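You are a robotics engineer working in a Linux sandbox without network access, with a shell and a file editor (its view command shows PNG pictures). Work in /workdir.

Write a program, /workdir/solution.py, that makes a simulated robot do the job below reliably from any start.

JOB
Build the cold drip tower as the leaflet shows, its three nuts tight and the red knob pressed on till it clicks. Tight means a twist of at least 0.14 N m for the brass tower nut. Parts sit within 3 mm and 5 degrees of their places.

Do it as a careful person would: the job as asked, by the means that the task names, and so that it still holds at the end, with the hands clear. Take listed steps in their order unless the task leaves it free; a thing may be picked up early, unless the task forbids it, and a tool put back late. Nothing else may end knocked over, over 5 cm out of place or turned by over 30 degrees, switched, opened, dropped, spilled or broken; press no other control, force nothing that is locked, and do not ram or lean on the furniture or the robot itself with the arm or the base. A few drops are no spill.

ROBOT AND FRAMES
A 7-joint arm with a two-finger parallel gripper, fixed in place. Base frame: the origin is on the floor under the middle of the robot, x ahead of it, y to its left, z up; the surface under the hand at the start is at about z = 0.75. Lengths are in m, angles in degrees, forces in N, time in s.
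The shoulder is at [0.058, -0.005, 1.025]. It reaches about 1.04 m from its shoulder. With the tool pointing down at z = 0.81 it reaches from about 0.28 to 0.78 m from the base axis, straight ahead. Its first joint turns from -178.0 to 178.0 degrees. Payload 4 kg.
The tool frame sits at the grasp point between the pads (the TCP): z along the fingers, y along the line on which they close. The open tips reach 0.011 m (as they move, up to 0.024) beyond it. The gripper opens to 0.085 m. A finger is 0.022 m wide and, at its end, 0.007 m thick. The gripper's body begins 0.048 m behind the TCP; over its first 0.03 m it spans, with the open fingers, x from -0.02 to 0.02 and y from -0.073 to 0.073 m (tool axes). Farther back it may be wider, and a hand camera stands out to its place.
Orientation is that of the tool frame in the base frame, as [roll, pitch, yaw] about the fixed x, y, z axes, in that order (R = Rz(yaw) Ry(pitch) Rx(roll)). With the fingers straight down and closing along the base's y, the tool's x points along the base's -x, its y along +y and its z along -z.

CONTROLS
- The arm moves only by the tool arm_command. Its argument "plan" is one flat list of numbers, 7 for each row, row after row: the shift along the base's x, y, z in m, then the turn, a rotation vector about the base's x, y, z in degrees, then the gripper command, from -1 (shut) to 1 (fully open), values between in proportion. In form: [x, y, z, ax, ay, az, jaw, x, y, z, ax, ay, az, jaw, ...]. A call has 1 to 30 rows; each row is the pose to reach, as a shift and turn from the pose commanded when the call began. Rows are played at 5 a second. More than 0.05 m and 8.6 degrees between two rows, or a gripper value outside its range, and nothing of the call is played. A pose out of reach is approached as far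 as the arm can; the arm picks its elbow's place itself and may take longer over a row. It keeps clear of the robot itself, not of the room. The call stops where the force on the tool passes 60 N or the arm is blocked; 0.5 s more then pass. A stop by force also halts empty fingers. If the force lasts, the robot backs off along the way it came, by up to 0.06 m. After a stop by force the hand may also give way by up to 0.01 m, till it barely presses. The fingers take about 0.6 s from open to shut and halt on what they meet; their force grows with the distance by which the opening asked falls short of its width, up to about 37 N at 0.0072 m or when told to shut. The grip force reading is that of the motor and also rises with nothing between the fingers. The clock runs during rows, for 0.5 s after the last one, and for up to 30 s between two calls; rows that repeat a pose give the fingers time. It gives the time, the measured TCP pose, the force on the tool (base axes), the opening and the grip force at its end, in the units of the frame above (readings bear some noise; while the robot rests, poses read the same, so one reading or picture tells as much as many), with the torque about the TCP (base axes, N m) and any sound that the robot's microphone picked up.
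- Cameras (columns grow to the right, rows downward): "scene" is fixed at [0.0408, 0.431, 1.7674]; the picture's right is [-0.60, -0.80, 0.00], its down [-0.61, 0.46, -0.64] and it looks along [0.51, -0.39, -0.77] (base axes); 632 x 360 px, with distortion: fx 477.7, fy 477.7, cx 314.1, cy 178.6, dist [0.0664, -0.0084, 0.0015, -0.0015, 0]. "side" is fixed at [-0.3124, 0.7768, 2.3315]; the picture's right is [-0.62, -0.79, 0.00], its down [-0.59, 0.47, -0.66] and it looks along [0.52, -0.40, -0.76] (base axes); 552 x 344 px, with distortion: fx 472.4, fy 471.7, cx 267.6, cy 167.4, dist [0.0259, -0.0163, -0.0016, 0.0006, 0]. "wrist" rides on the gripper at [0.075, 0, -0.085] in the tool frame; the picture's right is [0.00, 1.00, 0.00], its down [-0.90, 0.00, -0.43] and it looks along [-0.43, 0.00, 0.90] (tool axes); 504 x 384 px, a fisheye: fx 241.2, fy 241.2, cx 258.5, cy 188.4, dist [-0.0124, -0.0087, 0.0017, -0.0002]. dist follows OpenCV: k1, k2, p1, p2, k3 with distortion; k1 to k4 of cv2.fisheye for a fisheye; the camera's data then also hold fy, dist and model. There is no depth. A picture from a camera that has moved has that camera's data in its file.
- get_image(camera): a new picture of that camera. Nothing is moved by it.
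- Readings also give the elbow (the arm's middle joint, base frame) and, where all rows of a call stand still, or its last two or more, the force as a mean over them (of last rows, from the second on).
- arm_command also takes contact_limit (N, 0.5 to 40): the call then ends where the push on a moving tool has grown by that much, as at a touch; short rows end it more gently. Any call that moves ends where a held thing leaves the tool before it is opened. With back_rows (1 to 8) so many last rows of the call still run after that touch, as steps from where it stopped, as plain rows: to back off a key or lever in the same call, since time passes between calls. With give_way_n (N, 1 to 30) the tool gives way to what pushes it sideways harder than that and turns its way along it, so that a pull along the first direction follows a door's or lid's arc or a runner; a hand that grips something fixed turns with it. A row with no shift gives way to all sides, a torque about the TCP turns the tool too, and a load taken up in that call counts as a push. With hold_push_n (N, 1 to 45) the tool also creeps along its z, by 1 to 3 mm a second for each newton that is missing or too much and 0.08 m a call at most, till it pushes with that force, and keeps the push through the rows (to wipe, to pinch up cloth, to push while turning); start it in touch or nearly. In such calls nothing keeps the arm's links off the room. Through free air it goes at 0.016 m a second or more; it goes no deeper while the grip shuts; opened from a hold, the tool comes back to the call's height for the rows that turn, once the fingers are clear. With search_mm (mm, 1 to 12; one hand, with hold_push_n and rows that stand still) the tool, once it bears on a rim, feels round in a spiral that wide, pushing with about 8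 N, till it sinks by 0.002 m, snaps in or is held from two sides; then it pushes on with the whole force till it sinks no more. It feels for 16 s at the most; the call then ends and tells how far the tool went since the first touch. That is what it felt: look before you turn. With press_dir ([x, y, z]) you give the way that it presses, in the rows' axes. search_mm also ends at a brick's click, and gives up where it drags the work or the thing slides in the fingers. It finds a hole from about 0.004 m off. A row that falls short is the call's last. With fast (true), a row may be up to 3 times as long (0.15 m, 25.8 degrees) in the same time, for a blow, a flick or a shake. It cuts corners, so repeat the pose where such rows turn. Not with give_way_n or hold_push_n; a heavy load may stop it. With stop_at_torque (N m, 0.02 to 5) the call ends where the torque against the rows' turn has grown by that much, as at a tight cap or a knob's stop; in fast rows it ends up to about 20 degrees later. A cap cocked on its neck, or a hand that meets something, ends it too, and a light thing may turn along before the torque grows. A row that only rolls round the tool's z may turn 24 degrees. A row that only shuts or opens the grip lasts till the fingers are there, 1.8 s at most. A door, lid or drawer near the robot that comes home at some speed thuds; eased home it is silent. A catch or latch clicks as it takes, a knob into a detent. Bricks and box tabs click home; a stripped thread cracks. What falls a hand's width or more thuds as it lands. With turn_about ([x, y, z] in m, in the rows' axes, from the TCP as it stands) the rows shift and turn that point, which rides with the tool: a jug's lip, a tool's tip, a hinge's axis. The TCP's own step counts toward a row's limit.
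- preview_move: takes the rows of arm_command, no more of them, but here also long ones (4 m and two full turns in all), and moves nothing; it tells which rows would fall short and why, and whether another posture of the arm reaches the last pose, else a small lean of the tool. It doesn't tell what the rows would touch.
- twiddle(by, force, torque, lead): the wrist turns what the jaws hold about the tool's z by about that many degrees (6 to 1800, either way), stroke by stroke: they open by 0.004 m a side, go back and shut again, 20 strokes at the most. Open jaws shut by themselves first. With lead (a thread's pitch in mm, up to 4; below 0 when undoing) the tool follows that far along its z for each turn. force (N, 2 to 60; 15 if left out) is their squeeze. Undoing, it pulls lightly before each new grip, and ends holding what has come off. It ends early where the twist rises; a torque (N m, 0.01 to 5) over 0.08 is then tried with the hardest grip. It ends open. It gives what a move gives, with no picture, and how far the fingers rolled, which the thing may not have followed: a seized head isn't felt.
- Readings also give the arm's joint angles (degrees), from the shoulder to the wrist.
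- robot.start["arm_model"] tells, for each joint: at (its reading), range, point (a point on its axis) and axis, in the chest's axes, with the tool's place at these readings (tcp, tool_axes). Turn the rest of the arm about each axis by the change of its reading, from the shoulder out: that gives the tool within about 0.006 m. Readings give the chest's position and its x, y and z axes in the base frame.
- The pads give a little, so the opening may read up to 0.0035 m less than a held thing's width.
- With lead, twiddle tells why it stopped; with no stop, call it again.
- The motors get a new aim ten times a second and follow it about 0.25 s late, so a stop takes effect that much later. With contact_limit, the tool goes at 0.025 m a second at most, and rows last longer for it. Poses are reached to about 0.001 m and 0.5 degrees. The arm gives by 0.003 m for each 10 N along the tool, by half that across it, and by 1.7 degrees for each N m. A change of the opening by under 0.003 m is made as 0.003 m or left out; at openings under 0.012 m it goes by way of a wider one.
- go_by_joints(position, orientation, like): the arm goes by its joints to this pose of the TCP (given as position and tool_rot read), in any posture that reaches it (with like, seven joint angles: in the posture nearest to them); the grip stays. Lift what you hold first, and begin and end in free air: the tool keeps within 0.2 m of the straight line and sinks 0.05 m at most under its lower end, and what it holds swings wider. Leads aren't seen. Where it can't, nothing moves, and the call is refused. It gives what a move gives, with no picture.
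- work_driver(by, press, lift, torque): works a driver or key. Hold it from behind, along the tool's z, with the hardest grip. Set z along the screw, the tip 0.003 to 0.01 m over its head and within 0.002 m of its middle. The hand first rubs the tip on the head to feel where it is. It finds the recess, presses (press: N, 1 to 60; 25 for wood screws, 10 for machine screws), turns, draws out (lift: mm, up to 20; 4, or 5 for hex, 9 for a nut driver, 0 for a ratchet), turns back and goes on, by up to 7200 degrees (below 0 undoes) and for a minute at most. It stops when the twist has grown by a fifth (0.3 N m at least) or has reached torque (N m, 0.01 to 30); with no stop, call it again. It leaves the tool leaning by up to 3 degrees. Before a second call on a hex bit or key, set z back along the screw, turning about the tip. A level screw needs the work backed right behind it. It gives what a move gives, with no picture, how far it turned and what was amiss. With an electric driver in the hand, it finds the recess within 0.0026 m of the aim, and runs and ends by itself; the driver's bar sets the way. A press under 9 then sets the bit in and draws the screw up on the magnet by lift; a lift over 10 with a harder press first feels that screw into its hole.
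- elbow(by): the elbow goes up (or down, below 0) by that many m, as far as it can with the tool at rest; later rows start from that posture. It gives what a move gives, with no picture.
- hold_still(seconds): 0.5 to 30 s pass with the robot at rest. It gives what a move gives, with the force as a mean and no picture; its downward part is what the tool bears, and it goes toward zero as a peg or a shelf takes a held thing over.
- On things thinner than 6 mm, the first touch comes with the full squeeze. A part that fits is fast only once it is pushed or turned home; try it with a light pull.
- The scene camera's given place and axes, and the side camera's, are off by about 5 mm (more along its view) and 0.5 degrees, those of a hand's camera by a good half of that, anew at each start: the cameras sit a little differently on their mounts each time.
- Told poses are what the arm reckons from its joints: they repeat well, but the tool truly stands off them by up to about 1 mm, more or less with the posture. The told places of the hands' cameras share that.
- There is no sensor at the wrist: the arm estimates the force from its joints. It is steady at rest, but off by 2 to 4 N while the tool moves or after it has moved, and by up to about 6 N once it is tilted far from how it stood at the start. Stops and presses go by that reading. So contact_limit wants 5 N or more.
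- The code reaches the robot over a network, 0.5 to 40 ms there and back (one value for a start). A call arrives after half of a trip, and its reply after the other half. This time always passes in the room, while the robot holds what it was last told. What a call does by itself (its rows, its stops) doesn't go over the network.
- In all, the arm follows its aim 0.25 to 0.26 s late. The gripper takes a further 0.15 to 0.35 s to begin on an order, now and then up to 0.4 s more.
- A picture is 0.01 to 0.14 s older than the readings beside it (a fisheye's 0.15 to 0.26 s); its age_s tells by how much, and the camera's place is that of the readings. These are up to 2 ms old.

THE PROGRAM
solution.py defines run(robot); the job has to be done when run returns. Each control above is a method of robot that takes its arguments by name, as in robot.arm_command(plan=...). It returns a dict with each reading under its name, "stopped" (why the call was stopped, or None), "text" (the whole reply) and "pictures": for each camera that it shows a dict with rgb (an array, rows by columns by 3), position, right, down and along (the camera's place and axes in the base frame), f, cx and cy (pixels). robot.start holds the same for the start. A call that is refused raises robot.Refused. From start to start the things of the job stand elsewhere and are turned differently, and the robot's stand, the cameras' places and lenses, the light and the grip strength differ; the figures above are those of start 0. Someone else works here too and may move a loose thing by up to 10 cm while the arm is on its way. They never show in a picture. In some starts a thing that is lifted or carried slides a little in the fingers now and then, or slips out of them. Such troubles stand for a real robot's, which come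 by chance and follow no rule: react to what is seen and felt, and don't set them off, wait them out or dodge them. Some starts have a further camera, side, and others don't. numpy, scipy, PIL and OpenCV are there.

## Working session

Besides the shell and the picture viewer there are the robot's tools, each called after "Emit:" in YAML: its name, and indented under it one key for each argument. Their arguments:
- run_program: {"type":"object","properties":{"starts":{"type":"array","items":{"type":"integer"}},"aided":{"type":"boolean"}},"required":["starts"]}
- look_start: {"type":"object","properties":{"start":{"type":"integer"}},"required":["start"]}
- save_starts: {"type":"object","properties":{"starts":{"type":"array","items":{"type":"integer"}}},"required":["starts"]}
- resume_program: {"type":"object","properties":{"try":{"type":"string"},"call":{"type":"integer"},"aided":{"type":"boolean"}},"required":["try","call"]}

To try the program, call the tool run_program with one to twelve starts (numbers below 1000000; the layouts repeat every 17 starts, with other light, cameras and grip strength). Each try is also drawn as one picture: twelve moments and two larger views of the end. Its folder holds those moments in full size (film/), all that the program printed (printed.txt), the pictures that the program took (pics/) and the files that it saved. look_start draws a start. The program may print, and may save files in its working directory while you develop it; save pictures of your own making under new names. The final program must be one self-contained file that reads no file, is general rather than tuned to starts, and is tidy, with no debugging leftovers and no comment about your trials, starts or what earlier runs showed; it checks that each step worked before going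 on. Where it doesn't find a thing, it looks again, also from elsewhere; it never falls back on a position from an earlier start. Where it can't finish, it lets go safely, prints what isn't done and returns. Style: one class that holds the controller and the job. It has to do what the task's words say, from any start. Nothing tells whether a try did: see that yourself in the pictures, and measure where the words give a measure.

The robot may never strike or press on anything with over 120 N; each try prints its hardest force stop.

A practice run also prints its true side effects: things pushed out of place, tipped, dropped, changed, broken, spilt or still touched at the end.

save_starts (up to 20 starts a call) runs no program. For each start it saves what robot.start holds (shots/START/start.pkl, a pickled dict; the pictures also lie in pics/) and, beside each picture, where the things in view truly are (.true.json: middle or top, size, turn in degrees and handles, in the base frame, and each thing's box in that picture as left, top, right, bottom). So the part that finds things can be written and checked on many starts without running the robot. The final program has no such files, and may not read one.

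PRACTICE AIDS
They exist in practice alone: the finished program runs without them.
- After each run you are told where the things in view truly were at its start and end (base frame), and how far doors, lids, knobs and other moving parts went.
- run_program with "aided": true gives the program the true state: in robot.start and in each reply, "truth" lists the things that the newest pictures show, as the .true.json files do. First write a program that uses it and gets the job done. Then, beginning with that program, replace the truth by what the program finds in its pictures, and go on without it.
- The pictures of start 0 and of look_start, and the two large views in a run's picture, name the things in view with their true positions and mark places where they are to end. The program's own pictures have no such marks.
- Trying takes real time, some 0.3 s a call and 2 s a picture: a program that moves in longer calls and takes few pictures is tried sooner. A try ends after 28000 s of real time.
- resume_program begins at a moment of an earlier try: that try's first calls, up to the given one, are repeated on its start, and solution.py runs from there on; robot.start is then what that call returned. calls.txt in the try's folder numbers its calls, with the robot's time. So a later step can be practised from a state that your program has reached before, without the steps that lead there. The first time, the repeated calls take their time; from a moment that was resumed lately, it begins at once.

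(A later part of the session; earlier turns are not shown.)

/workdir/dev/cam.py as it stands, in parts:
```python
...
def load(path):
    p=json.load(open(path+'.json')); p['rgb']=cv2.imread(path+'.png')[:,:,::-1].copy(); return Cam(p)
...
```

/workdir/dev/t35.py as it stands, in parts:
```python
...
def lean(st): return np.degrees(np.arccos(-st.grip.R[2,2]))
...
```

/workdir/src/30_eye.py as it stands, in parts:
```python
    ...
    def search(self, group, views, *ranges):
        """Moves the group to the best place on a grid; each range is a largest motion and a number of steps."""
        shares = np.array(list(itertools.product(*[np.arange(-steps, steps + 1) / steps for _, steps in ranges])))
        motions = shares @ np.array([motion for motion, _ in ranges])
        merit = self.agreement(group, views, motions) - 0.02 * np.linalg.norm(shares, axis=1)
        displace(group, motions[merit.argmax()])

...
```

```bash
cd /workdir && cat src/40_plan.py src/50_job.py
```

```text
    # ------------------------------------------------------------------ choosing grips and places

    def steps_left(self):
        wanted, placed = [task.kind.name for task in STEPS], [thing.kind.name for thing in self.tower()]
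        return [task for i, task in enumerate(STEPS) if wanted[:i + 1].count(wanted[i]) > placed.count(wanted[i])]

    def tower_top(self):
        return max(columns_of(thing)[:, 3].max() for thing in self.tower())

    def seat_of(self, task):
        """Where the task's part is to end as the tower stands now, and how high over that it clears the tower."""
        support = max((thing for thing in self.tower() if thing.kind is task.on), key=lambda thing: thing.p[2])
        p = support.p if task.rod is None else self.base.p + self.base.R @ self.rods[task.rod]
        return place(at_height(p, task.seat), self.base.R, self.tower_top() + 0.012 - task.seat, task.entry, support,
                     [support] * (task.kind is FILTER))

    @staticmethod
    def spot_for(part, p, R, slack=0.0):
        """A place for a part on the table or in the rack."""
        if part.stands_at > TABLE and p[2] > TABLE + 5 * MM and R[2, 2] > 0.99:
            return place(p, R, 0.055, p[2] + 0.028)
        return place(p, R, part.height - part.grip_height + 0.04, slack=slack)

    def stations(self, part, spot, grips, spare, columns, watched=False):
        """For each grip, the best turn of the hand about a part at this spot, for a way straight down to it.

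        For a part that is watched, nothing should stand between it and the camera."""
        turns = spot.R @ turn(np.outer(part.turns, UP))
        p = np.vstack([spot.p + UP * spot.slack + turns @ grip.p for grip in grips])
        R = np.vstack([turns @ grip.R for grip in grips])
        low, usable = self.inverse(p, R)
        high, agility = low, self.agility(low)
        for height in np.linspace(0, spot.rise, int(spot.rise / 0.06) + 2)[1:]:
            high, good = self.inverse(p + UP * height, R, high)
            usable, agility = usable & good, np.minimum(agility, self.agility(high))
        gap = np.where(usable & (agility > 0.7 * LEAST_AGILITY), 0.012, -1.0)
        for width in (min(part.width + spare, FULL_WIDTH), part.width):
            free = gap > -0.005
            if free.any():
                gap[free] = np.minimum(gap[free], self.clearance(low[free], hand_shape(width), columns, True))
        merit, free, liked = gap.copy(), gap > LEAST_GAP, 0
        if watched and free.any():
            blind = self.clearance(low[free], SIGHT_LINE, columns) < 0
            merit[free] -= 0.8 * blind * (gap[free] - LEAST_GAP)
            liked = (0, 0, 45, -45)[self.surveys % 4]
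        sideways = np.abs(wrap(bearing(R[:, :, 1]) + 90 - bearing(p - self.shoulder) - liked))
        merit -= 0.02 * MM * sideways + 0.2 * np.maximum(1.6 * LEAST_AGILITY - agility, 0)
        best = merit.reshape(len(grips), -1).argmax(1) + len(turns) * np.arange(len(grips))
        return [Record(p=p[i], R=R[i], q=high[i], rise=spot.rise, gap=gap[i], merit=merit[i], grip=grip)
                for i, grip in zip(best, grips)]

    def choose(self, things, grips, goal):
        """The thing and the hand's station over it that leave most room both there and at the goal, or None."""
        part, choices, columns = things[0].kind, [], self.columns(goal.around + things * (len(things) == 1))
        ends = self.stations(part, goal, grips, PLACE_SPARE, columns) if grips else []
        ends = [end for end in ends if end.gap > LEAST_GAP]
        for thing in things if ends else ():
            starts = self.stations(part, self.spot_for(part, thing.p, thing.R), [end.grip for end in ends], PICK_SPARE,
                                   self.columns([thing]), watched=True)
            choices += [(min(start.merit, end.merit) + 0.2 * (start.merit + end.merit) - end.grip.cost, thing, start)
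                        for start, end in zip(starts, ends) if start.gap > LEAST_GAP]
        return max(choices, key=lambda choice: choice[0])[1:] if choices else None

    def choose_move(self, thing, spot):
        """As choose, for a move to a spot; a part that lies is taken from the side, a pillar by either end."""
        if not lies(thing):
            return self.choose([thing], grips_for(thing.kind, (0, 15, 30, 45, 60)), spot)
        choice = self.choose([thing], grips_from_side(thing, spot), spot)
        if choice or thing.kind is not PILLAR:
            return choice
        thing.p, thing.R = thing.p + thing.R[:, 2] * PILLAR.height, thing.R * [1, -1, -1]
        return self.choose([thing], grips_from_side(thing, spot), spot)

    def space(self, columns):
        """For each cell of the map, how far the table is bare around it."""
        bare = self.bare & self.top
        self.paint(bare, columns, 0, 0)
        return cv2.distanceTransform(bare, cv2.DIST_L2, 5) * CELL

    def spots_for(self, thing, keep_clear):
        """Places for a part where the table is bare and the hand has room all round, the best first.

        The needle stands only in its holder. A part that lies may have to be laid handier before it is stood up."""
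        part, columns = thing.kind, self.columns([thing])
        columns[:, 2] += 0.25 * (columns[:, 3] - TABLE)
        merit = np.minimum(self.space([*columns, *keep_clear]) - part.radius, 0.06 + 0.04 * lies(thing))
        merit -= 0.4 * np.maximum(np.abs(span(MAP - self.shoulder) - 0.5) - 0.08, 0) + 0.01 * span(MAP - thing.p)
        spot = at_height(MAP[np.unravel_index(merit.argmax(), merit.shape)], TABLE)
        ahead = bearing(spot - self.shoulder)
        R = turn(UP * (bearing(thing.R[:, 0]) + ahead - bearing(thing.p - self.shoulder)))
        poses = [thing_at(part, at_height(self.holder(), part.stands_at) if part is NEEDLE else spot, R)]
        if lies(thing):
            poses += [resting(part, spot, TABLE, tilt, ahead + side)
                      for tilt in sorted({part.halfway, max(part.tilts)}) for side in (180, 130, -130, 90, -90)]
        return [self.spot_for(part, pose.p, pose.R, 4 * MM * lies(thing)) for pose in poses]

    def way_left(self, space):
        """For each cell of the map, how far the base would have to go from there to stand near enough."""
        free = np.uint8(space > BASE.radius + 0.02)
        reached, left = free * (span(MAP - self.shoulder) < BASE_DISTANCE), np.zeros(free.shape, np.float32)
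        for _ in range(40):
            left += 5 * CELL * (1 - reached)
            reached = cv2.dilate(reached, cv2.getStructuringElement(cv2.MORPH_ELLIPSE, (11, 11))) & free
        return left

    def hauls(self):
        """Straight drags by one of its rods that bring the base nearer, the best first."""
        space, found = self.space(columns_of(self.rack)), []
        left, lengths = self.way_left(space), np.arange(0.02, 0.25, 0.005)
        for rod, veer in itertools.product(bearing(self.base.R[:, 0]) + THIRDS, range(-60, 61, 10)):
            path = self.base.p + np.outer(lengths, level(rod + veer))
            width = BASE.radius + 0.008 + 0.3 * lengths * abs(np.sin(np.radians(veer)))
            blocked = np.maximum.accumulate(lookup(space, cell_of(path)[None])[0] < width)
            cost = lengths + 5 * lookup(left, cell_of(path)[None])[0] + 2 * blocked
            lane = np.c_[path[:, :2], width, 0 * width][:cost.argmin() + 1]
            in_way = [thing for thing in self.things if thing.kind in ON_THE_TABLE and any(
                np.any(span(lane - column) < lane[:, 2] + column[2]) for column in columns_of(thing))]
            if cost.min() < 2:
                found.append(Record(rod=self.base.p + ROD_CIRCLE * level(rod), shift=path[cost.argmin()] - self.base.p,
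                                    in_way=in_way, lane=lane + [0, 0, 0.04, 0],
                                    cost=cost.min() + 0.05 * len(in_way) + 0.5 * MM * abs(veer)))
        return sorted(found, key=lambda haul: haul.cost)

    def station_for_haul(self, haul):
        """Where to grip the rod so that the hand is free all the way, while the base swings in behind it."""
        others, own = self.columns([self.base, *haul.in_way]), columns_of(self.base)
        own = own[span(own - [*haul.rod[:2], 0, 0]) > MM]
        columns = [others - [*haul.shift[:2] * share, 0, 0] for share in np.linspace(0, 1, 6)]
        for angle in np.linspace(0, wrap(bearing(haul.shift) - bearing(haul.rod - self.base.p)), 4):
            columns.append(np.c_[(own[:, :2] - haul.rod[:2]) @ turn(UP * angle)[:2, :2].T + haul.rod[:2], own[:, 2:]])
        grips, R = grips_for(ROD, (60, 68, 55)), turn(UP * bearing(haul.shift))
        starts = self.stations(ROD, place(haul.rod, R, 0.23), grips, ROD_SPARE, np.vstack(columns))
        ends = self.stations(ROD, place(haul.rod + haul.shift, R, 0.23), grips, ROD_SPARE, [])
        for start, end in zip(starts, ends):
            start.gap, start.merit = min(start.gap, end.gap), min(start.merit, end.merit)
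        return max(starts, key=lambda station: station.merit - station.grip.cost)

    # ------------------------------------------------------------------ handling parts

    def grasp(self, thing, station):
        """Grips a part, after looking from close by that it is still there."""
        part, grip = thing.kind, station.grip
        thing.home = self.spot_for(part, thing.p, thing.R)
        thing.R = station.R @ grip.R.T
        self.set_jaws(part.width + PICK_SPARE)
        self.travel(station.q)
        self.move(station.p + UP * station.rise, station.R)
        before = [self.overviews[-1], self.overview()]
        if self.align([thing], [self.look()]) < (LEAST_MERIT if lies(thing) else CLOSE_MERIT):
            self.decoys.append(thing)
            raise RuntimeError("the %s is not where it was seen" % part.name)
        p, R = thing.p + thing.R @ grip.p, thing.R @ grip.R
        self.move(p + UP * (station.rise - 0.01), R)
        self.upset = thing
        self.ease_to(p + UP * 4 * MM)
        if self.align([thing], [self.look()]) < LEAST_MERIT:
            raise RuntimeError("the %s is not between the fingers" % part.name)
        self.move(thing.p + thing.R @ grip.p, thing.R @ grip.R)
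        if lies(thing):
            self.shift(-UP * 3 * MM, step=0.5 * MM, contact_limit=5)
        self.set_jaws(0)
        if abs(self.width - part.width) > 4.5 * MM:
            raise RuntimeError("the fingers did not close on the %s" % part.name)
        view = self.look()
        if part.three_armed:
            self.search([thing], [view], *SHELF_PLAY)
        self.fit([[thing]], [view], ON_TABLE / [2, 2, 1, 1, 1, 1])
        thing.home.p, self.held, self.upset, self.before = thing.p, thing, None, before
        self.note_grip()
        self.trace_load(view)

    def pick(self, thing, station):
        self.grasp(thing, station)
        if not self.shift(UP * station.rise):
            raise RuntimeError("the %s could not be lifted" % thing.kind.name)

    def ease_to(self, p):
        """Goes to a place that should be free, slowly enough to stop at a touch."""
        if not any(self.move(p, step=5 * MM, contact_limit=10) for _ in range(2)):
            raise RuntimeError("the hand met something on its way")

    def line_up(self, goal, height, aside=np.zeros(3), yaw=0.0):
        """Brings the held part into the attitude of the goal and over it, with its foot at this height."""
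        part = self.held
        R = squared(part.R, goal.R)
        if part.kind.three_armed:
            R = turn(UP * (wrap(bearing(goal.R[:, 0]) - bearing(R[:, 0]), 120) + yaw)) @ R
        self.line = goal.p + aside
        if not self.move(at_height(self.line, height) + R @ self.grip.p, R @ self.grip.R):
            raise RuntimeError("the %s could not be lined up" % part.kind.name)

    def carry(self, goal):
        """Takes the held part to where it hangs over the goal."""
        part = self.held.kind
        station = self.stations(part, goal, [self.grip], PLACE_SPARE, self.columns(goal.around))[0]
        if station.gap < -MM:
            raise RuntimeError("the %s sits badly in the fingers" % part.name)
        self.travel(station.q)
        self.line_up(goal, goal.p[2] + goal.rise)

    def descend(self, goal, lowest):
        """Lowers the held part, edging towards its line, till it touches or is this low; slowly where it may touch."""
        part, rows = self.held, []
        z, off = part.p[2], (self.line - part.p)[:2] * (part.p[2] > goal.entry - 0.018)
        while z > lowest and len(rows) < 30:
            likely = z < goal.p[2] + 0.012 or -0.018 < z - goal.entry < 0.008 or goal.rise < 0.05
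            z = max(z - (2 * MM if likely else 5 * MM), lowest)
            rows.append([*off * min(0.5, MM / (span(off) + 1e-9)), z - part.p[2], 0, 0, 0])
        if rows:
            self.play(rows, contact_limit=7)
            self.check_hold()

    def bear_down(self, **options):
        self.play([np.zeros(6)] * 4, hold_push_n=8, press_dir=[0, 0, -1], **options)
        self.check_hold()

    def coax(self, goal, seated):
        """Pushes on a part that bears short of its place, then feels for the hole; tells whether it sank."""
        part, sunk = self.held, self.held.p[2] - 1.2 * MM
        self.bear_down()
        for _ in range(2):
            if part.p[2] > max(sunk, seated):
                self.bear_down(search_mm=4)
                self.line_up(goal, part.p[2] + MM, (part.p - goal.p) / 2)
        return part.p[2] < sunk

    def hop(self, goal):
        """Lifts a part that has caught on a rod and tries it at places round about; tells whether it sank."""
        stuck, middle = self.held.p[2], self.line - goal.p
        near, far = (1.5 * MM, 3 * MM) if stuck > goal.entry - 4 * MM else (MM, 1.3 * MM)
        for count, way in enumerate(HOP_WAYS):
            self.line_up(goal, stuck + 3 * MM, middle + way * (near if count < 6 else far), (0, 0.8, -0.8)[count % 3])
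            self.descend(goal, stuck - 5 * MM)
            if stuck - 3 * MM < self.held.p[2] and abs(self.held.p[2] - stuck) > 0.7 * MM:
                self.descend(goal, stuck - 5 * MM)
            if self.held.p[2] < stuck - 3 * MM:
                return True
        self.line_up(goal, stuck + MM, middle)
        return False

    def sink(self, goal):
        """Lowers the held part to its place by touch; tells whether it got there."""
        part, seat, depth = self.held, goal.p[2], goal.entry - goal.p[2]
        seated = seat + np.clip(depth / 4, MM, 3 * MM) if depth else np.inf
        self.descend(goal, goal.entry + 5 * MM)
        while part.p[2] > seat + MM:
            before = part.p[2]
            self.descend(goal, seat - 4 * MM)
            if part.p[2] > max(before - 1.5 * MM, seat + MM):
                on_rod = part.kind in (PILLAR, SHELF) and part.p[2] > seated
                if not (on_rod and self.hop(goal) or self.coax(goal, np.inf if on_rod else seated)):
                    break
        near_enough = seat + np.clip(depth / 3, 2 * MM, 5 * MM)
        if part.p[2] > near_enough:
            self.find_in_hand(self.look())
        return not depth or part.p[2] < near_enough and span(part.p - goal.p) < 7 * MM

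    def check_hold(self):
        if self.width < self.held.kind.width - 5 * MM:
            raise RuntimeError("the %s has left the fingers" % self.held.kind.name)

    def let_go(self, goal):
        """Opens the fingers a little and draws them up and clear."""
        part, self.held = self.held, None
        part.p, part.R = goal.p, squared(part.R, goal.R)
        self.set_jaws(part.kind.width + PLACE_SPARE + MM)
        clear = max(goal.p[2] + goal.rise, part.p[2] + part.kind.height + 0.02)
        if not self.shift(UP * (clear + tip_reach(self.width) + 0.005 - self.p[2]), step=0.015):
            raise RuntimeError("the hand could not leave the %s" % part.kind.name)
        return part

    def put_down(self, spot):
        self.carry(spot)
        self.find_in_hand(self.look())
        self.line_up(spot, spot.p[2] + spot.rise - 4 * MM)
        if not self.sink(spot):
            raise RuntimeError("the %s could not be put down" % self.held.kind.name)
        thing = self.let_go(spot)
        if self.align([thing], [self.look()]) < LEAST_MERIT:
            self.upset = thing
            raise RuntimeError("the %s does not stand where it was put" % thing.kind.name)

    def restage(self, thing, keep_clear=()):
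        """Moves a part to a free spot within easy reach; tells whether the hand could get at it."""
        for spot in self.spots_for(thing, keep_clear):
            choice = self.choose_move(thing, spot)
            if choice:
                self.pick(*choice)
                self.put_down(spot)
                return True
        return False

    # ------------------------------------------------------------------ the job

    def rod_distances(self):
        return span(self.base.p + ROD_CIRCLE * level(THIRDS) @ self.base.R.T - self.shoulder)

    def draw_base_in(self):
        """Drags the base a stretch nearer, unless the hand can already stand upright over each of its rods."""
        if self.rod_distances().max() < FARTHEST_ROD:
            self.rods = ROD_CIRCLE * level(THIRDS[np.argsort(-self.rod_distances())])
            return
        haul = next((haul for haul in self.hauls() if self.station_for_haul(haul).gap > 4 * MM), None)
        if not haul or self.drags >= 8:
            raise RuntimeError("the base stands too far off")
        if not all(self.restage(thing, haul.lane) for thing in haul.in_way):
            raise RuntimeError("the way for the base cannot be cleared")
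        self.drags += 1
        self.drag(haul, self.station_for_haul(haul))

    def drag(self, haul, station):
        """Drags the base by a rod, and looks where it ended."""
        self.set_jaws(ROD.width + ROD_SPARE)
        self.travel(station.q)
        self.move(station.p + UP * station.rise, station.R)
        if self.agreement([self.base], [self.look()])[0] < LEAST_MERIT / 2:
            raise RuntimeError("the base is no longer where it was seen")
        self.ease_to(station.p)
        self.set_jaws(0)
        if self.width < ROD.width / 3:
            raise RuntimeError("the fingers did not close on the rod")
        try:
            self.shift(haul.shift, step=5 * MM, contact_limit=40)
        finally:
            way = at_height(self.p - station.p, 0)
            veer = wrap(bearing(haul.shift) - bearing(haul.rod - self.base.p))
            swing = turn(UP * veer * (1 - np.exp(-span(way) / 0.12)))
            self.put_tower(haul.rod + way + swing @ (self.base.p - haul.rod), swing @ self.base.R)
        self.set_jaws(ROD.width + ROD_SPARE)
        self.shift(UP * station.rise, step=0.015)
        self.find_tower(self.views_of_tower())

    def stand_up(self, part):
        """Stands up the parts of this kind that lie, and looks that they have not ended on their heads."""
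        for _ in range(5):
            thing = next(filter(lies, self.loose(part)), None)
            if not thing:
                break
            if not self.restage(thing):
                self.decoys.append(thing)
                break
            if 180 in part.tilts:
                self.things += self.look_again(thing)

    def fetch(self, task):
        """Takes a part for this step in a grip that suits its place in the tower."""
        self.stand_up(task.kind)
        grips = grips_for(task.kind, task.leans, task.offsets)
        for _ in range(3):
            things = [thing for thing in self.loose(task.kind) if not lies(thing)]
            things = [thing for thing in things if thing.stray] or things
            if not things:
                raise RuntimeError("no %s is to be had" % task.kind.name)
            choice = self.choose(things, grips, self.seat_of(task))
            if choice:
                return self.pick(*choice)
            nearest = min(things, key=lambda thing: span(thing.p - self.shoulder))
            if not (task.kind in ON_THE_TABLE or nearest.stray) or not self.restage(nearest):
                break
        raise RuntimeError("there is no grip that gets the %s to its place" % task.kind.name)

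    def look_down_on(self, spot):
        """A view of the tower from above, with nothing of the hand before it."""
        heading = bearing(spot - self.shoulder)
        views = self.tour([(at_height(spot - 0.06 * level(heading), self.tower_top() + 0.06), heading, 0)])
        return views[0] if views else self.look()

    def sight_tower(self, view, support):
        """Follows the tower, and the part in it that matters now, as far as they show past the hand's load."""
        if self.agreement(self.tower(), [view])[0] < LEAST_MERIT / 2:
            raise RuntimeError("the tower is no longer where it was seen")
        self.fit([self.tower()], [view], ON_TABLE / 6, (1.5, 1.25))
        self.fit([[support]], [view], ON_TABLE / 12, (1.25,))

    def install(self, task):
        """Sets the held part into the tower; one that the tower holds fast is taken to be on."""
        self.carry(self.seat_of(task))
        for _ in range(3):
            view = self.look()
            self.sight_tower(view, self.seat_of(task).support)
            self.find_in_hand(view)
            goal = self.seat_of(task)
            self.line_up(goal, goal.p[2] + goal.rise - 3 * MM)
            self.sounds = ""
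            if self.sink(goal) or not self.draw_out(goal):
                break
        else:
            raise RuntimeError("the %s does not go into its place" % task.kind.name)
        if task.kind in LOOSE_FITS:
            self.centre(goal)
        if task.kind is NUT:
            self.tighten()
            goal.p[2] = NUT_HOME
        if task.kind is KNOB:
            self.press_on()
            goal.p[2] = KNOB_HOME
        self.held.placed = True
        self.inspect(self.let_go(goal))

    def centre(self, goal):
        """Eases a seated part up, onto the tower's axis, lest the plays add up, and down on its seat again."""
        part = self.held
        if span(part.p - goal.p) > 1.2 * MM:
            self.find_in_hand(self.look())
        unloaded = part.p[2] + 0.3 * MM
        for share in np.geomspace(0.8, 0.25, 12):
            off, loaded = self.base.p - part.p, part.p[2] < unloaded
            if not loaded and span(off) < 0.5 * MM:
                break
            self.shift(at_height(share * off, 0.7 * MM * loaded))
        for _ in range(6):
            if part.p[2] > unloaded - 0.1 * MM:
                self.shift(-UP * 0.7 * MM)

    def true_up(self):
        """Looks that the funnel or the dish, whichever is on top, sits on the tower's axis, and else puts it there."""
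        thing = max((thing for thing in self.tower() if thing.kind in SHALLOW_FITS), key=lambda thing: thing.p[2])
        for attempt in range(4):
            if self.align([thing], [self.look()], 12 * MM) < CLOSE_MERIT or span(thing.p - self.base.p) < MOST_OFF_AXIS:
                return
            if attempt == 3 or not self.reseat(thing):
                break
        self.faults.append("the %s sits off the middle" % thing.kind.name)

    def reseat(self, thing):
        """Centres a part of the tower, lifting it only if it is out of its seat; tells whether the hand got at it."""
        task = next(task for task in STEPS if task.kind is thing.kind)
        goal, grips = self.seat_of(task), grips_for(task.kind, task.leans, np.arange(-8, 9, 4) * MM)
        station = max(self.stations(task.kind, place(thing.p, thing.R, goal.rise), grips, PICK_SPARE,
                                    self.columns([thing])), key=lambda station: station.merit - station.grip.cost)
        if station.gap < 2 * LEAST_GAP:
            return False
        self.grasp(thing, station)
        thing.home = goal
        if span(thing.p - self.base.p) > 4.5 * MM:
            self.shift(UP * (goal.entry + 5 * MM - thing.p[2]))
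            self.line_up(goal, thing.p[2])
            self.sink(goal)
        self.centre(goal)
        self.inspect(self.let_go(goal))
        return True

    def draw_out(self, goal):
        """Lifts the held part off the tower again; where it is held fast it is set back, and that is told."""
        start = self.p
        if self.shift(UP * (goal.p[2] + goal.rise - self.held.p[2]), step=5 * MM, contact_limit=14):
            return True
        self.move(start, step=3 * MM, contact_limit=25)
        return False

    def inspect(self, part):
        """Looks that a part sits in its place, and notes how the tower stands now.

        A glass has to match better than other parts, since its bare seat looks much like it."""
        overhead, aslant = (SURE_MERIT, CLOSE_MERIT) if part.kind.glass else (CLOSE_MERIT, LEAST_MERIT)
        views = [self.look_down_on(self.base.p)]
        tower_shows = self.align(self.tower(), views, 10 * MM) >= 1.6 * LEAST_MERIT
        if not tower_shows or self.align([part], views, 2 * MM) < overhead:
            views = self.views_of_tower()
            self.find_tower(views)
            if self.align([part], views, 2 * MM) < aslant:
                self.forget(part)
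                self.upset = part
                raise RuntimeError("the %s is not in its place" % part.kind.name)

    def tighten(self):
        """Runs the nut down its thread and pulls it tight; notes it if that fails."""
        rolled = 0
        for _ in range(6):
            self.take(self.robot.twiddle(by=1800, force=20, torque=NUT_TORQUE, lead=NUT_PITCH))
            rolled += self.now["fingers rolled"]
            if self.now["stopped"]:
                break
        self.jaw = 2 * self.width / FULL_WIDTH - 1
        if "torque asked for" not in (self.now["stopped"] or ""):
            self.faults.append("a nut did not get tight")
        elif rolled < NUT_LEAST_TURN:
            self.faults.append("a nut got tight before it was down")

    def press_on(self):
        """Presses the knob harder and harder till it clicks."""
        for force in (15, 25, 35, 45):
            if "snap" not in self.sounds:
                self.play([np.zeros(6)] * 10, hold_push_n=force, press_dir=[0, 0, -1])
        if "snap" not in self.sounds:
            self.faults.append("the knob did not click")

    def rise_clear(self):
        """Lifts the hand and its load straight up over what stands right by it."""
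        spheres, columns = self.load_shape(), self.columns()
        lowest = self.p[2] + (spheres[:, :3] @ self.R[2] - spheres[:, 3]).min()
        beside = span(columns[:, :2] - self.p[:2]) < columns[:, 2] + 0.05
        self.shift(UP * max(columns[beside, 3].max(initial=TABLE) + 0.015 - lowest, 0), step=0.012)

    def free_hand(self):
        """Gets the hand clear after a mishap, and puts back what it holds."""
        self.rest()
        if self.held and self.width < self.held.kind.width - 5 * MM:
            self.forget(self.held)
            self.upset, self.held = self.held, None
        if not self.held and self.jaw < -0.99:
            self.set_jaws(self.width + PLACE_SPARE)
        self.rise_clear()
        if self.held:
            self.put_down(self.held.home)

    def give_up(self):
        """Leaves the hand empty and clear; what cannot be put back is lowered onto whatever is under it."""
        with contextlib.suppress(*self.mishaps):
            self.free_hand()
        if self.held:
            with contextlib.suppress(*self.mishaps):
                self.shift(UP * (TABLE - self.held.p[2]), step=5 * MM, contact_limit=8)
            with contextlib.suppress(*self.mishaps):
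                self.let_go(self.spot_for(self.held.kind, self.held.p, self.held.R))

    def next_job(self):
        """Does the next thing that is to be done."""
        if not self.first:
            self.survey()
        elif self.rods is None:
            self.draw_base_in()
        else:
            task, *later = self.steps_left()
            self.fetch(task)
            self.install(task)
            if task.kind in SHALLOW_FITS or later and later[0].kind is SHELF:
                self.true_up()

    def work(self):
        """Goes through the leaflet; after a mishap it looks again and tries anew."""
        failures = 0
        while self.steps_left() and failures < 9:
            try:
                if failures:
                    self.free_hand()
                    self.survey()
                self.next_job()
                failures = 0
            except self.mishaps as mishap:
                print("Mishap:", mishap)
                failures += 1
        if failures:
            self.give_up()
        self.faults += ["the %s is not in" % task.kind.name for task in self.steps_left()]
        print("Not done: " + "; ".join(self.faults) if self.faults else "The tower is built.")


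def run(robot):
    TowerBuilder(robot).work()
```

```bash
cd /workdir && grep -n "go_by_joints" runs/051_start64/calls.txt | cut -c1-260 | head -40; sed -n 335,365p runs/051_start64/dev.txt | cut -c1-200; grep -n "def go_by_joints" -A22 dev/devtail.py
```

```text
29:29 34.9 s go_by_joints
63:63 76.7 s go_by_joints
217:217 338.7 s go_by_joints
282:282 466.7 s go_by_joints
284:284 471.9 s go_by_joints
285:285 473.9 s go_by_joints
286:286 476.2 s go_by_joints
287:287 478.2 s go_by_joints
301:301 493.3 s go_by_joints
383:383 622.8 s go_by_joints
897:897 1239.7 s go_by_joints
970:970 1354.8 s go_by_joints
985:985 1373.7 s go_by_joints
1042:1042 1464.8 s go_by_joints
1214 MISHAP stopped in row 10: the held thing left the tool; the commanded pose is now the measured one
1217 SURVEY from #167
1236       SWING [ 59.   5.  42.   1.  25.  -4. -27.]
1240       by joints True [ 59.   5.  42.   1.  25.  -4. -27.] miss [-0. -0. -0. -0. -0.  0. -0.] q6 44 z 1.080
1250    #173 confirm base 19 agree 0.48 moved [-0.3  0.2] -0.3 TRUE-EST [ 1.3 -0.7  0. ] tilt 0 yaw 0.3
1250    #173 confirm base 19 agree 0.48 moved [-1.4 -1.2] -6.6 TRUE-EST [ 1.3 -0.7  0. ] tilt 0 yaw 0.2
1278    FALLEN ('lid', array([ 649., -243., 1105.])) from #181
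1278    LOOKFOR ['lid'] [771.8 -70.5] from #181
1319       readings lid 0s | 0.59 t0 h0 [765. -67. 758.] | 0.86 t180 h-0 [768. -70. 758.]
1319    FALLEN found lid merit 0.86 yaw -0 [768.3 -70.1 758. ] tilt 180.0 
1319       changed [742. -54.] [ 744. -478.] [ 720. -434.] [784. -26.] [ 252. -544.]
1319    mount [-1.8 -0.5 -5.3 -1.5  2.5  1.6] base 0.427 knob 0.68 lid 0.86
1319    NOTE restage lid tilt 180
1319 PICK lid [768.3 -70.1] lean -48 gap 12.0 [10. 57. -2. 80. 74. 44. 62.] real 1980 call 950
1336    #183 confirm lid 1 agree 0.64 moved [-1.3  0.8] 0.0 
1339       > the forearm leant on something, up to 44 N | hardest press of base, trunk or arm so far: 44 N tcp [769.6 -63.5 795.3] F [ 1.  -0.2 -1.1] w79.2
1340       > the forearm leant on something, up to 44 N | hardest press of base, trunk or arm so far: 44 N tcp [769.3 -63.5 794.9] F [ 1.1  0.2 -1.2] w79.2
1340    #184 confirm lid 1 agree 0.72 moved [ 0.2 -0.2] 0.0 
1341       > the forearm leant on something, up to 67 N | hardest press of base, trunk or arm so far: 66 N | stopped in row 1: the arm was blocked (forearm on something outside) tcp [769.8 -61.9 793.3
1342       > the forearm leant on something, up to 15 N | hardest press of base, trunk or arm so far: 66 N tcp [770.6 -61.5 793.6] F [ 1.5 -0.6 -1.2] w79.2
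1344       > the forearm leant on something, up to 18 N | hardest press of base, trunk or arm so far: 66 N tcp [771.3 -60.4 793.2] F [2.1 0.6 0. ] w0.0
1344 MISHAP the fingers did not close on the lid
1345       > the forearm leant on something, up to 16 N | hardest press of base, trunk or arm so far: 66 N tcp [771.3 -60.4 793.2] F [ 1.9  0.6 -0.2] w0.0
1347       > the forearm leant on something, up to 16 N | hardest press of base, trunk or arm so far: 66 N tcp [771.1 -60.8 792.9] F [ 1.4  1.1 -0.4] w7.9
1347       > the forearm leant on something, up to 15 N | hardest press of base, trunk or arm so far: 66 N tcp [768.8 -62.  799.5] F [ 2.4 -0.3 -0.9] w7.9
1347 SURVEY from #185
1349       > hardest press of base, trunk or arm so far: 66 N tcp [768.9 -62.3 799.8] F [ 2.6 -0.2 -1. ] w85.0
1352       > the forearm leant on something, up to 5 N | hardest press of base, trunk or arm so far: 66 N tcp [ 466.2 -394.7  922. ] F [ 0.9  1.8 -0.5] w85.0
1352       SWING [ 14. -15.  33.   0. -19. -23.   6.]
1355       > hardest press of base, trunk or arm so far: 66 N tcp [ 466.2 -395.2  921.6] F [ 1.2  1.8 -0.7] w85.0
1355       by joints True [ 14. -15.  33.   0. -19. -23.   6.] miss [ 1. -1.  2. -0. -1. -1.  1.] q6 68 z 0.922
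132:    def go_by_joints(s, q):
133-        q0 = s.q; ok = super().go_by_joints(q); s.say('      by joints', ok, np.degrees(q - q0).round(), 'miss', np.degrees(s.q - q).round(), 'q6 %.0f' % np.degrees(q[5]), 'z %.3f' % s.p[2]); return ok
134-    def swing_along(s, way):
135-        s.say('      SWING', np.degrees(way[-1] - way[0]).round()); return super().swing_along(way)
136-    def next_job(s):
137-        try: super().next_job()
138-        except RuntimeError as e: s.say('MISHAP', e); raise
139-    def free_hand(s):
140-        try: super().free_hand()
141-        except RuntimeError as e: s.say('MISHAP in recovery', e); raise
142-        if s.surveys > 6: raise KeyboardError
143-
144-
145-def lay(d):
146-    """drop parts from carrying height over the table, recover them"""
147-    d.survey()
148-    for part in LAY:
149-        failures, dropped = 0, False
150-        while failures < 4:
151-            try:
152-                if failures: d.free_hand(); d.survey()
153-                if not dropped:
154-                    things = [t for t in d.loose(part) if not lies(t)]
```

```bash
cd /workdir && grep -l "meet the robot" runs/*/dev.txt | tr '\n' ' '; echo; grep -c "by joints False" runs/04[3-9]*/dev.txt runs/05*/dev.txt | tr '\n' ' '; echo; grep -c "could not follow" runs/04*/printed.txt | grep -v ":0"
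```

```text
runs/028_start35/dev.txt runs/029_start47/dev.txt runs/035_start1/dev.txt runs/036_start8/dev.txt runs/051_start64/dev.txt 
runs/043_start10/dev.txt:0 runs/043_start104/dev.txt:0 runs/043_start54/dev.txt:0 runs/043_start64/dev.txt:0 runs/048_start10/dev.txt:16 runs/048_start102/dev.txt:3 runs/048_start54/dev.txt:7 runs/048_start64/dev.txt:2 runs/049_start10/dev.txt:0 runs/049_start102/dev.txt:1 runs/049_start54/dev.txt:0 runs/051_start102/dev.txt:1 runs/051_start58/dev.txt:0 runs/051_start64/dev.txt:3 runs/051_start67/dev.txt:0 
```

```bash
cd /workdir && sed -n 55,66p runs/051_start64/dev.txt | cut -c1-160; grep -n "PICK" runs/051_start64/dev.txt | cut -c1-140 | head; for r in 028_start35 029_start47 035_start1 036_start8; do echo == $r; grep -m1 -B4 -A3 "meet the robot" runs/$r/dev.txt | cut -c1-210; done; python3 - <<'E'
import pickle,glob
s=pickle.load(open(sorted(glob.glob('shots/*/start.pkl'))[0],'rb'))
print(s['arm_model'])
E
```

```text
 353       #50 lifted agree 0.76 TRUE-EST [ 0.5  0.9 -0.2] tilt 0
 366    #51 sight agree 0.56 base agree 0.55 moved [0.2 0. ] off base [0. 0.] TRUE-EST [-0.1 -1.2  0. ] tilt 0 yaw 0.4
 366       in hand agree 0.73>0.74 moved [ 0.1 -0.1 -0.1] turn(tool) [-0.   0.1  0. ] w17.3 TRUE-EST [ 0.4 -0.2 -0.1] tilt 0
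 367       down to [  0.6  -0.2 242.8]
 374       down to [ -0.    0.1 128.7]
 380       down to [ 0.1 -0.  -0.1]
 380    sink True off [ 0.1 -0.  -0.1] F [-1.4 -2.8  4.5]
 397    #52 confirm base 4 agree 0.76 moved [-0.8 -0.2] 0.0 TRUE-EST [ 0.6 -1.   0. ] tilt 0 yaw 0.3
 397    #52 confirm pillar 1 agree 0.48 moved [ 0.6 -0.1] -0.0 TRUE-EST [-0.5 -0.6  0. ] tilt 0
 397 PICK pillar [433.1 220.3] lean 58 gap 12.0 [ 69.  32.   1. 136. -86. -56.  14.] real 457 call 251
 420    #53 confirm pillar 1 agree 0.64 moved [-0.3 -1.1] 0.0 TRUE-EST [ 0.3 -0.2  0. ] tilt 0
 424    #54 confirm pillar 1 agree 0.65 moved [-0.  -0.1] 0.0 TRUE-EST [ 0.3 -0.1  0. ] tilt 0
9:  90 PICK carafe [ 730.4 -118.1] lean -5 gap 12.0 [ -12.   60.    0.   42.   -5.   76. -112.] real 147 call 76
18: 192 PICK carafe [ 706.5 -192.8] lean -5 gap 12.0 [-15.  63.  -0.  34.   4.  86.  55.] real 252 call 141
32: 275 PICK funnel [ 564.3 -203.7] lean -5 gap 12.0 [-20.  47.  -0.  79.   4.  58.  43.] real 325 call 177
49: 320 PICK pillar [422.9 269.2] lean 58 gap 12.0 [ 72.  32.   1. 137. -78. -54.  13.] real 375 call 213
64: 397 PICK pillar [433.1 220.3] lean 58 gap 12.0 [ 69.  32.   1. 136. -86. -56.  14.] real 457 call 251
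105: 541 PICK pillar [473.7 279.8] lean 58 gap 12.0 [ 62.  32.   2. 135. -63. -51.  13.] real 633 call 353
123: 629 PICK shelf [381.9 432.3] lean 0 gap 12.0 [ 50.  44.  -0.  86.   0.  50. -10.] real 712 call 389
136: 672 PICK amber glass [ 466.7 -269.2] lean 0 gap 12.0 [-34.  36.  -0.  93.   0.  51.  -1.] real 774 call 421
157: 738 PICK filter [ 554.4 -481.3] lean 0 gap 12.0 [-44.  64.   0.  33.  -0.  83.  -1.] real 911 call 465
171: 786 PICK dish [ 574.2 -342.7] lean 0 gap 12.0 [-34.  54.  -0.  64.   0.  62.  -1.] real 984 call 504
== 028_start35
 129 DROP laid knob [  34.  -438.   760.6] 25.870436758860972
 129 SURVEY from #22
 155    #28 confirm base 1 agree 0.80 moved [-0.   0.2] -0.1 TRUE-EST [ 0.3 -0.5  0. ] tilt 0 yaw -0.3
 155    #28 confirm base 1 agree 0.80 moved [-0.  0.] 0.0 TRUE-EST [ 0.2 -0.5  0. ] tilt 0 yaw -0.3
 162       > out of reach, approached as far as the arm can: row 3 (row 3: the arm would meet the robot's body; short by 0.012 m and 0.0 degrees) tcp [  79.5  369.4 1169. ] F [-3.1  1.1 -0.6] w84.6
 166       by joints True [-89.   7. -48. -18.  -7.   8.   8.]
 188    mount [ 0.6  0.6  5.2 -0.3  0.4 -2. ] base 0.572 pill 0.73 pill 0.73 pill 0.72 pill 0.71 pill 0.68 pill 0.67 need 0.51 shel 0.89 shel 0.86 dish 0.94 funn 0.88 ambe 0.72 cara 0.66 lid 0.59 blue 0.44 nut 
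 188 PICK needle [ 386.1 -236.1] lean 70 gap 12.0 [-88.  42.  -0. 136.  98. -70.  -2.] real 135 call 128
== 029_start47
 513       #75 lifted agree 0.71 TRUE-EST [1.4 0.6 0.2] tilt 0
 523       down to [0.6 0.1 0.1]
 526 DROP laid carafe [618.  160.  782.7] -144.2465181936585
 526 SURVEY from #76
 551       > out of reach, approached as far as the arm can: row 1 (row 1: the arm would meet the robot's body; short by 0.025 m and 4.0 degrees) tcp [ 427.1  -50.6 1080.1] F [-0.2  0.1  1.6] w85.0
 555       by joints True [ 69.   1.  32.   1.  10.  -1. -12.]
 562    #82 confirm base 1 agree 0.75 moved [-0.1  0.1] 0.1 TRUE-EST [ 0.7 -0.1  0. ] tilt 0 yaw 0.5
 562    #82 confirm base 1 agree 0.75 moved [0. 0.] 0.0 TRUE-EST [ 0.7 -0.1  0. ] tilt 0 yaw 0.5
== 035_start1
 134 MISHAP dropped on purpose
 136 SURVEY from #22
 164    #28 confirm base 1 agree 0.75 moved [-0.2  0. ] 0.0 
 164    #28 confirm base 1 agree 0.75 moved [-0.1  0. ] 0.0 
 172       > out of reach, approached as far as the arm can: row 3 (row 3: the arm would meet the robot's body; short by 0.023 m and 0.0 degrees) tcp [  79.2  369.1 1157.2] F [ 0.5 -0.1  1.2] w84.8
 176       by joints True [-84.   7. -42. -21.  -7.  10.   8.]
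 197    FALLEN ('funnel', array([ 107., -544.,  783.])) from #36
 197    LOOKFOR ['funnel'] [  88.5 -519.5] from #36
== 036_start8
 877 DROP nut [ 597.3 -354.9  925.8]
 879       > heard: thud | 'thud' foot [ 597.4 -354.6  925.6] F [-1.8  0.7  1.2] w33.9
 881 MISHAP dropped on purpose
 884 SURVEY from #136
 904       > out of reach, approached as far as the arm can: row 1 (row 1: the arm would meet the robot's body; short by 0.008 m and 1.0 degrees) tcp [ 428.3  -33.4 1081.4] F [-0.5 -0.2  0.6] w85.0
 908       by joints True [ 65.   1.  31.   1.  10.  -1. -11.]
 914    #142 confirm base 14 agree 0.67 moved [-0.8  0.1] -0.1 TRUE-EST [0.6 0.  0. ] tilt 0 yaw -0.1
 914    #142 confirm base 14 agree 0.66 moved [ 0.2 -0.3] 9.2 TRUE-EST [0.6 0.1 0. ] tilt 0 yaw 0.2
{'at': [-23.38, 18.21, 23.64, 79.47, -7.26, 83.74, -133.3], 'range': [[-175.0, 175.0], [-126.0, 126.0], [-175.0, 175.0], [2.0, 145.0], [-175.0, 175.0], [-117.0, 117.0], [-175.0, 175.0]], 'point': [[0.06, 0.0, -0.1284], [0.0579, -0.0049, 0.0], [0.1157, -0.0369, 0.1998], [0.1806, -0.0586, 0.3989], [0.3271, -0.2051, 0.3756], [0.3994, -0.2817, 0.3642], [0.3997, -0.2816, 0.1967]], 'axis': [[0.0, 0.0, 1.0], [0.3968, 0.9179, 0.0], [-0.2869, 0.124, -0.9499], [0.7132, 0.6897, -0.1253], [-0.6813, 0.724, 0.1078], [0.7283, 0.6853, 0.0004], [-0.0011, 0.0006, 1.0]], 'slides': [False, False, False, False, False, False, False], 'tcp': [0.3999, -0.2817, 0.0547], 'tool_axes': [[-1.0, 0.0008, -0.0011], [0.0008, 1.0, -0.0006], [0.0011, -0.0006, -1.0]]}
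```

```bash
cd /workdir && ls runs/051_start64/ runs/051_start64/pics | tail -30; cat src/00_head.py
```

```text
959_wrist.json
959_wrist.png
960_scene.json
960_scene.png
963_wrist.json
963_wrist.png
964_scene.json
964_scene.png
967_wrist.json
967_wrist.png
968_scene.json
968_scene.png
971_wrist.json
971_wrist.png
972_scene.json
972_scene.png
976_wrist.json
976_wrist.png
977_scene.json
977_scene.png
981_wrist.json
981_wrist.png
982_scene.json
982_scene.png
987_scene.json
987_scene.png
989_wrist.json
989_wrist.png
993_wrist.json
993_wrist.png
"""Builds the cold drip tower of the leaflet, guided by the wrist camera and by touch.

Lengths are in m and angles in degrees, except joint angles, which are in radians.
"""
import contextlib
import itertools
from types import SimpleNamespace as Record

import cv2
import numpy as np
from scipy.spatial.transform import Rotation

MM = 0.001
UP = np.array([0.0, 0.0, 1.0])
TABLE = 0.75
FULL_WIDTH = 0.085
HAND_LENGTH = 0.31


def unit(v):
    return v / (np.linalg.norm(v, axis=-1, keepdims=True) + 1e-12)


def level(angle):
    """Horizontal unit vectors at these compass angles."""
    a = np.radians(angle)
    return np.stack([np.cos(a), np.sin(a), 0 * a], -1)


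def bearing(v):
    return np.degrees(np.arctan2(v[..., 1], v[..., 0]))


def span(v):
    """Horizontal length."""
    return np.hypot(v[..., 0], v[..., 1])


def wrap(angle, period=360.0):
    return (angle + period / 2) % period - period / 2


def turn(vector):
    return Rotation.from_rotvec(vector, degrees=True).as_matrix()


def turn_between(R0, R1):
    return Rotation.from_matrix(R1 @ np.swapaxes(R0, -1, -2)).as_rotvec(degrees=True)


def squared(R, like):
    """The axes R, tipped a little so that their z runs like that of the others."""
    return turn(np.degrees(np.cross(R[:, 2], like[:, 2]))) @ R


def aim(heading, lean):
    """Tool axes with the camera on the heading's side and the fingers leaning that way."""
    heading, lean = np.broadcast_arrays(np.asarray(heading, float), np.radians(lean)[...])
    z = level(heading) * np.sin(lean)[..., None] - UP * np.cos(lean)[..., None]
    y = level(heading - 90)
    return np.stack([np.cross(y, z), y, z], -1)


def at_height(p, z):
    return np.array([p[0], p[1], z])


def balls(corner, opposite, radius):
    """Spheres (x, y, z, radius) that fill a box."""
    axes = []
    for low, high in np.sort([corner, opposite], 0).T:
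        room = max(high - low - 2 * radius, 0)
        axes.append((low + high - room) / 2 + np.linspace(0, room, int(np.ceil(room / radius / 1.3)) + 1))
    return np.array([(*c, radius) for c in itertools.product(*axes)])


def link(start, end, half_depth, radius):
    """Spheres that fill a finger link running between two (y, z) points of the tool frame."""
    count = int(np.ceil(np.linalg.norm(np.subtract(end, start)) / radius / 1.3)) + 1
    across = balls((-half_depth, 0, 0), (half_depth, 0, 0), radius)[:, 0]
    return np.array([(x, y, z, radius) for y, z in np.linspace(start, end, count) for x in across])


def tip_reach(width):
    """How far the fingertips stand beyond the TCP at this opening."""
    return np.sqrt(0.05715 ** 2 - (width / 2 - 0.0049) ** 2) - 0.032


def hand_shape(width):
    """The hand at this opening as spheres in the tool frame."""
    half, tip = width / 2 / MM, tip_reach(width) / MM
    knee = (half + 26, tip - 48)
    root = (np.interp(half, [0, 9.5, 31], [57, 60, 64]), np.interp(half, [0, 9.5, 31, 42.5], [-66, -72, -85, -92]))
    finger = np.vstack([
        balls((-11, half, tip - 38), (11, half + 7, tip), 3.5),
        link((half + 9, tip - 23), (half + 9, tip - 38), 11, 4.5),
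        link((half + 8, tip - 46), knee, 13.5, 6.5),
        link(knee, root, 13.5, 6.5),
        link(root, (34, -92), 13.5, 7),
        link((half + 8, tip - 52), (13, -84), 19.5, 6)])
    body = np.vstack([
        balls((-20, -22, -49), (20, 22, -80), 8),
        balls((-30, -42, -80), (30, 42, -106), 13),
        balls((-55, -16, -86), (-30, 16, -122), 7),
        balls((33, -45, -150), (72, 45, -172), 11),
        [(82, y, -101, 16) for y in (-4, 4)],
        [(x, y, z, 8) for x, z in np.linspace((37, -123), (72, -108), 5) for y in (-6, 6)],
        [(0, 0, z, 38.5) for z in range(-122, -240, -16)],
        [(0, 0, z, 48) for z in range(-250, -340, -22)]])
    return np.vstack([finger, finger * [1, -1, 1, 1], body]) * MM
```

```bash
cd /workdir && python3 - <<'E'
import cv2,glob
fs=sorted(glob.glob('runs/051_start64/pics/9[5-7]*_scene.png'));print(fs)
E
sed -n 1000,1075p runs/051_start64/calls.txt | head -0; awk '$2>1325 && $2<1356' runs/051_start64/calls.txt; ls runs/051_start64/pics | sort -n | tail -60 | tr '\n' ' '
```

```text
['runs/051_start64/pics/952_scene.png', 'runs/051_start64/pics/956_scene.png', 'runs/051_start64/pics/960_scene.png', 'runs/051_start64/pics/964_scene.png', 'runs/051_start64/pics/968_scene.png', 'runs/051_start64/pics/972_scene.png', 'runs/051_start64/pics/977_scene.png']
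952 1329.5 s arm_command
953 1333.4 s arm_command
954 1334.9 s arm_command
955 1335.0 s get_image
956 1336.0 s hold_still
957 1336.0 s get_image
958 1336.9 s arm_command
959 1338.6 s arm_command
960 1339.6 s hold_still
961 1339.7 s get_image
962 1340.7 s arm_command
963 1342.4 s arm_command
964 1344.2 s arm_command
965 1345.2 s hold_still
966 1346.6 s arm_command
967 1347.3 s arm_command
968 1349.0 s arm_command
969 1352.4 s arm_command
970 1354.8 s go_by_joints
1024_scene.json 1024_scene.png 1027_wrist.json 1027_wrist.png 1028_scene.json 1028_scene.png 1031_wrist.json 1031_wrist.png 1032_scene.json 1032_scene.png 1035_wrist.json 1035_wrist.png 1036_scene.json 1036_scene.png 1039_wrist.json 1039_wrist.png 1040_scene.json 1040_scene.png 1043_wrist.json 1043_wrist.png 1044_scene.json 1044_scene.png 1047_wrist.json 1047_wrist.png 1048_scene.json 1048_scene.png 1051_wrist.json 1051_wrist.png 1052_scene.json 1052_scene.png 1055_wrist.json 1055_wrist.png 1056_scene.json 1056_scene.png 1059_wrist.json 1059_wrist.png 1060_scene.json 1060_scene.png 1064_wrist.json 1064_wrist.png 1065_scene.json 1065_scene.png 1069_wrist.json 1069_wrist.png 1070_scene.json 1070_scene.png 1077_scene.json 1077_scene.png 1079_wrist.json 1079_wrist.png 1083_wrist.json 1083_wrist.png 1088_wrist.json 1088_wrist.png 1091_wrist.json 1091_wrist.png 1097_wrist.json 1097_wrist.png 1106_wrist.json 1106_wrist.png 
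```

```bash
cd /workdir && python3 - <<'E'
import json,glob,re,cv2,numpy as np
fs=sorted(glob.glob('runs/051_start64/pics/*_wrist.json'),key=lambda f:int(re.search(r'/(\d+)_w',f).group(1)))
for f in fs[-16:]:
    j=json.load(open(f)); print(f.split('/')[-1],np.round(j['position'],3))
im=cv2.imread('runs/051_start64/pics/1077_scene.png'); cv2.imwrite('tmp/lean.png',cv2.resize(im,None,fx=2,fy=2,interpolation=cv2.INTER_CUBIC))
E
```

```text
1031_wrist.json [0.081 0.401 1.192]
1035_wrist.json [0.231 0.514 1.192]
1039_wrist.json [0.396 0.425 1.192]
1043_wrist.json [0.522 0.284 1.191]
1047_wrist.json [0.59  0.109 1.192]
1051_wrist.json [ 0.597 -0.079  1.191]
1055_wrist.json [ 0.538 -0.257  1.192]
1059_wrist.json [ 0.42  -0.405  1.192]
1064_wrist.json [0.68  0.035 0.951]
1069_wrist.json [ 0.661 -0.159  0.952]
1079_wrist.json [0.682 0.018 0.819]
1083_wrist.json [0.68  0.017 0.782]
1088_wrist.json [0.68  0.017 0.773]
1091_wrist.json [0.68  0.017 0.815]
1097_wrist.json [ 0.49  -0.292  0.913]
1106_wrist.json [ 0.491 -0.292  0.923]
```

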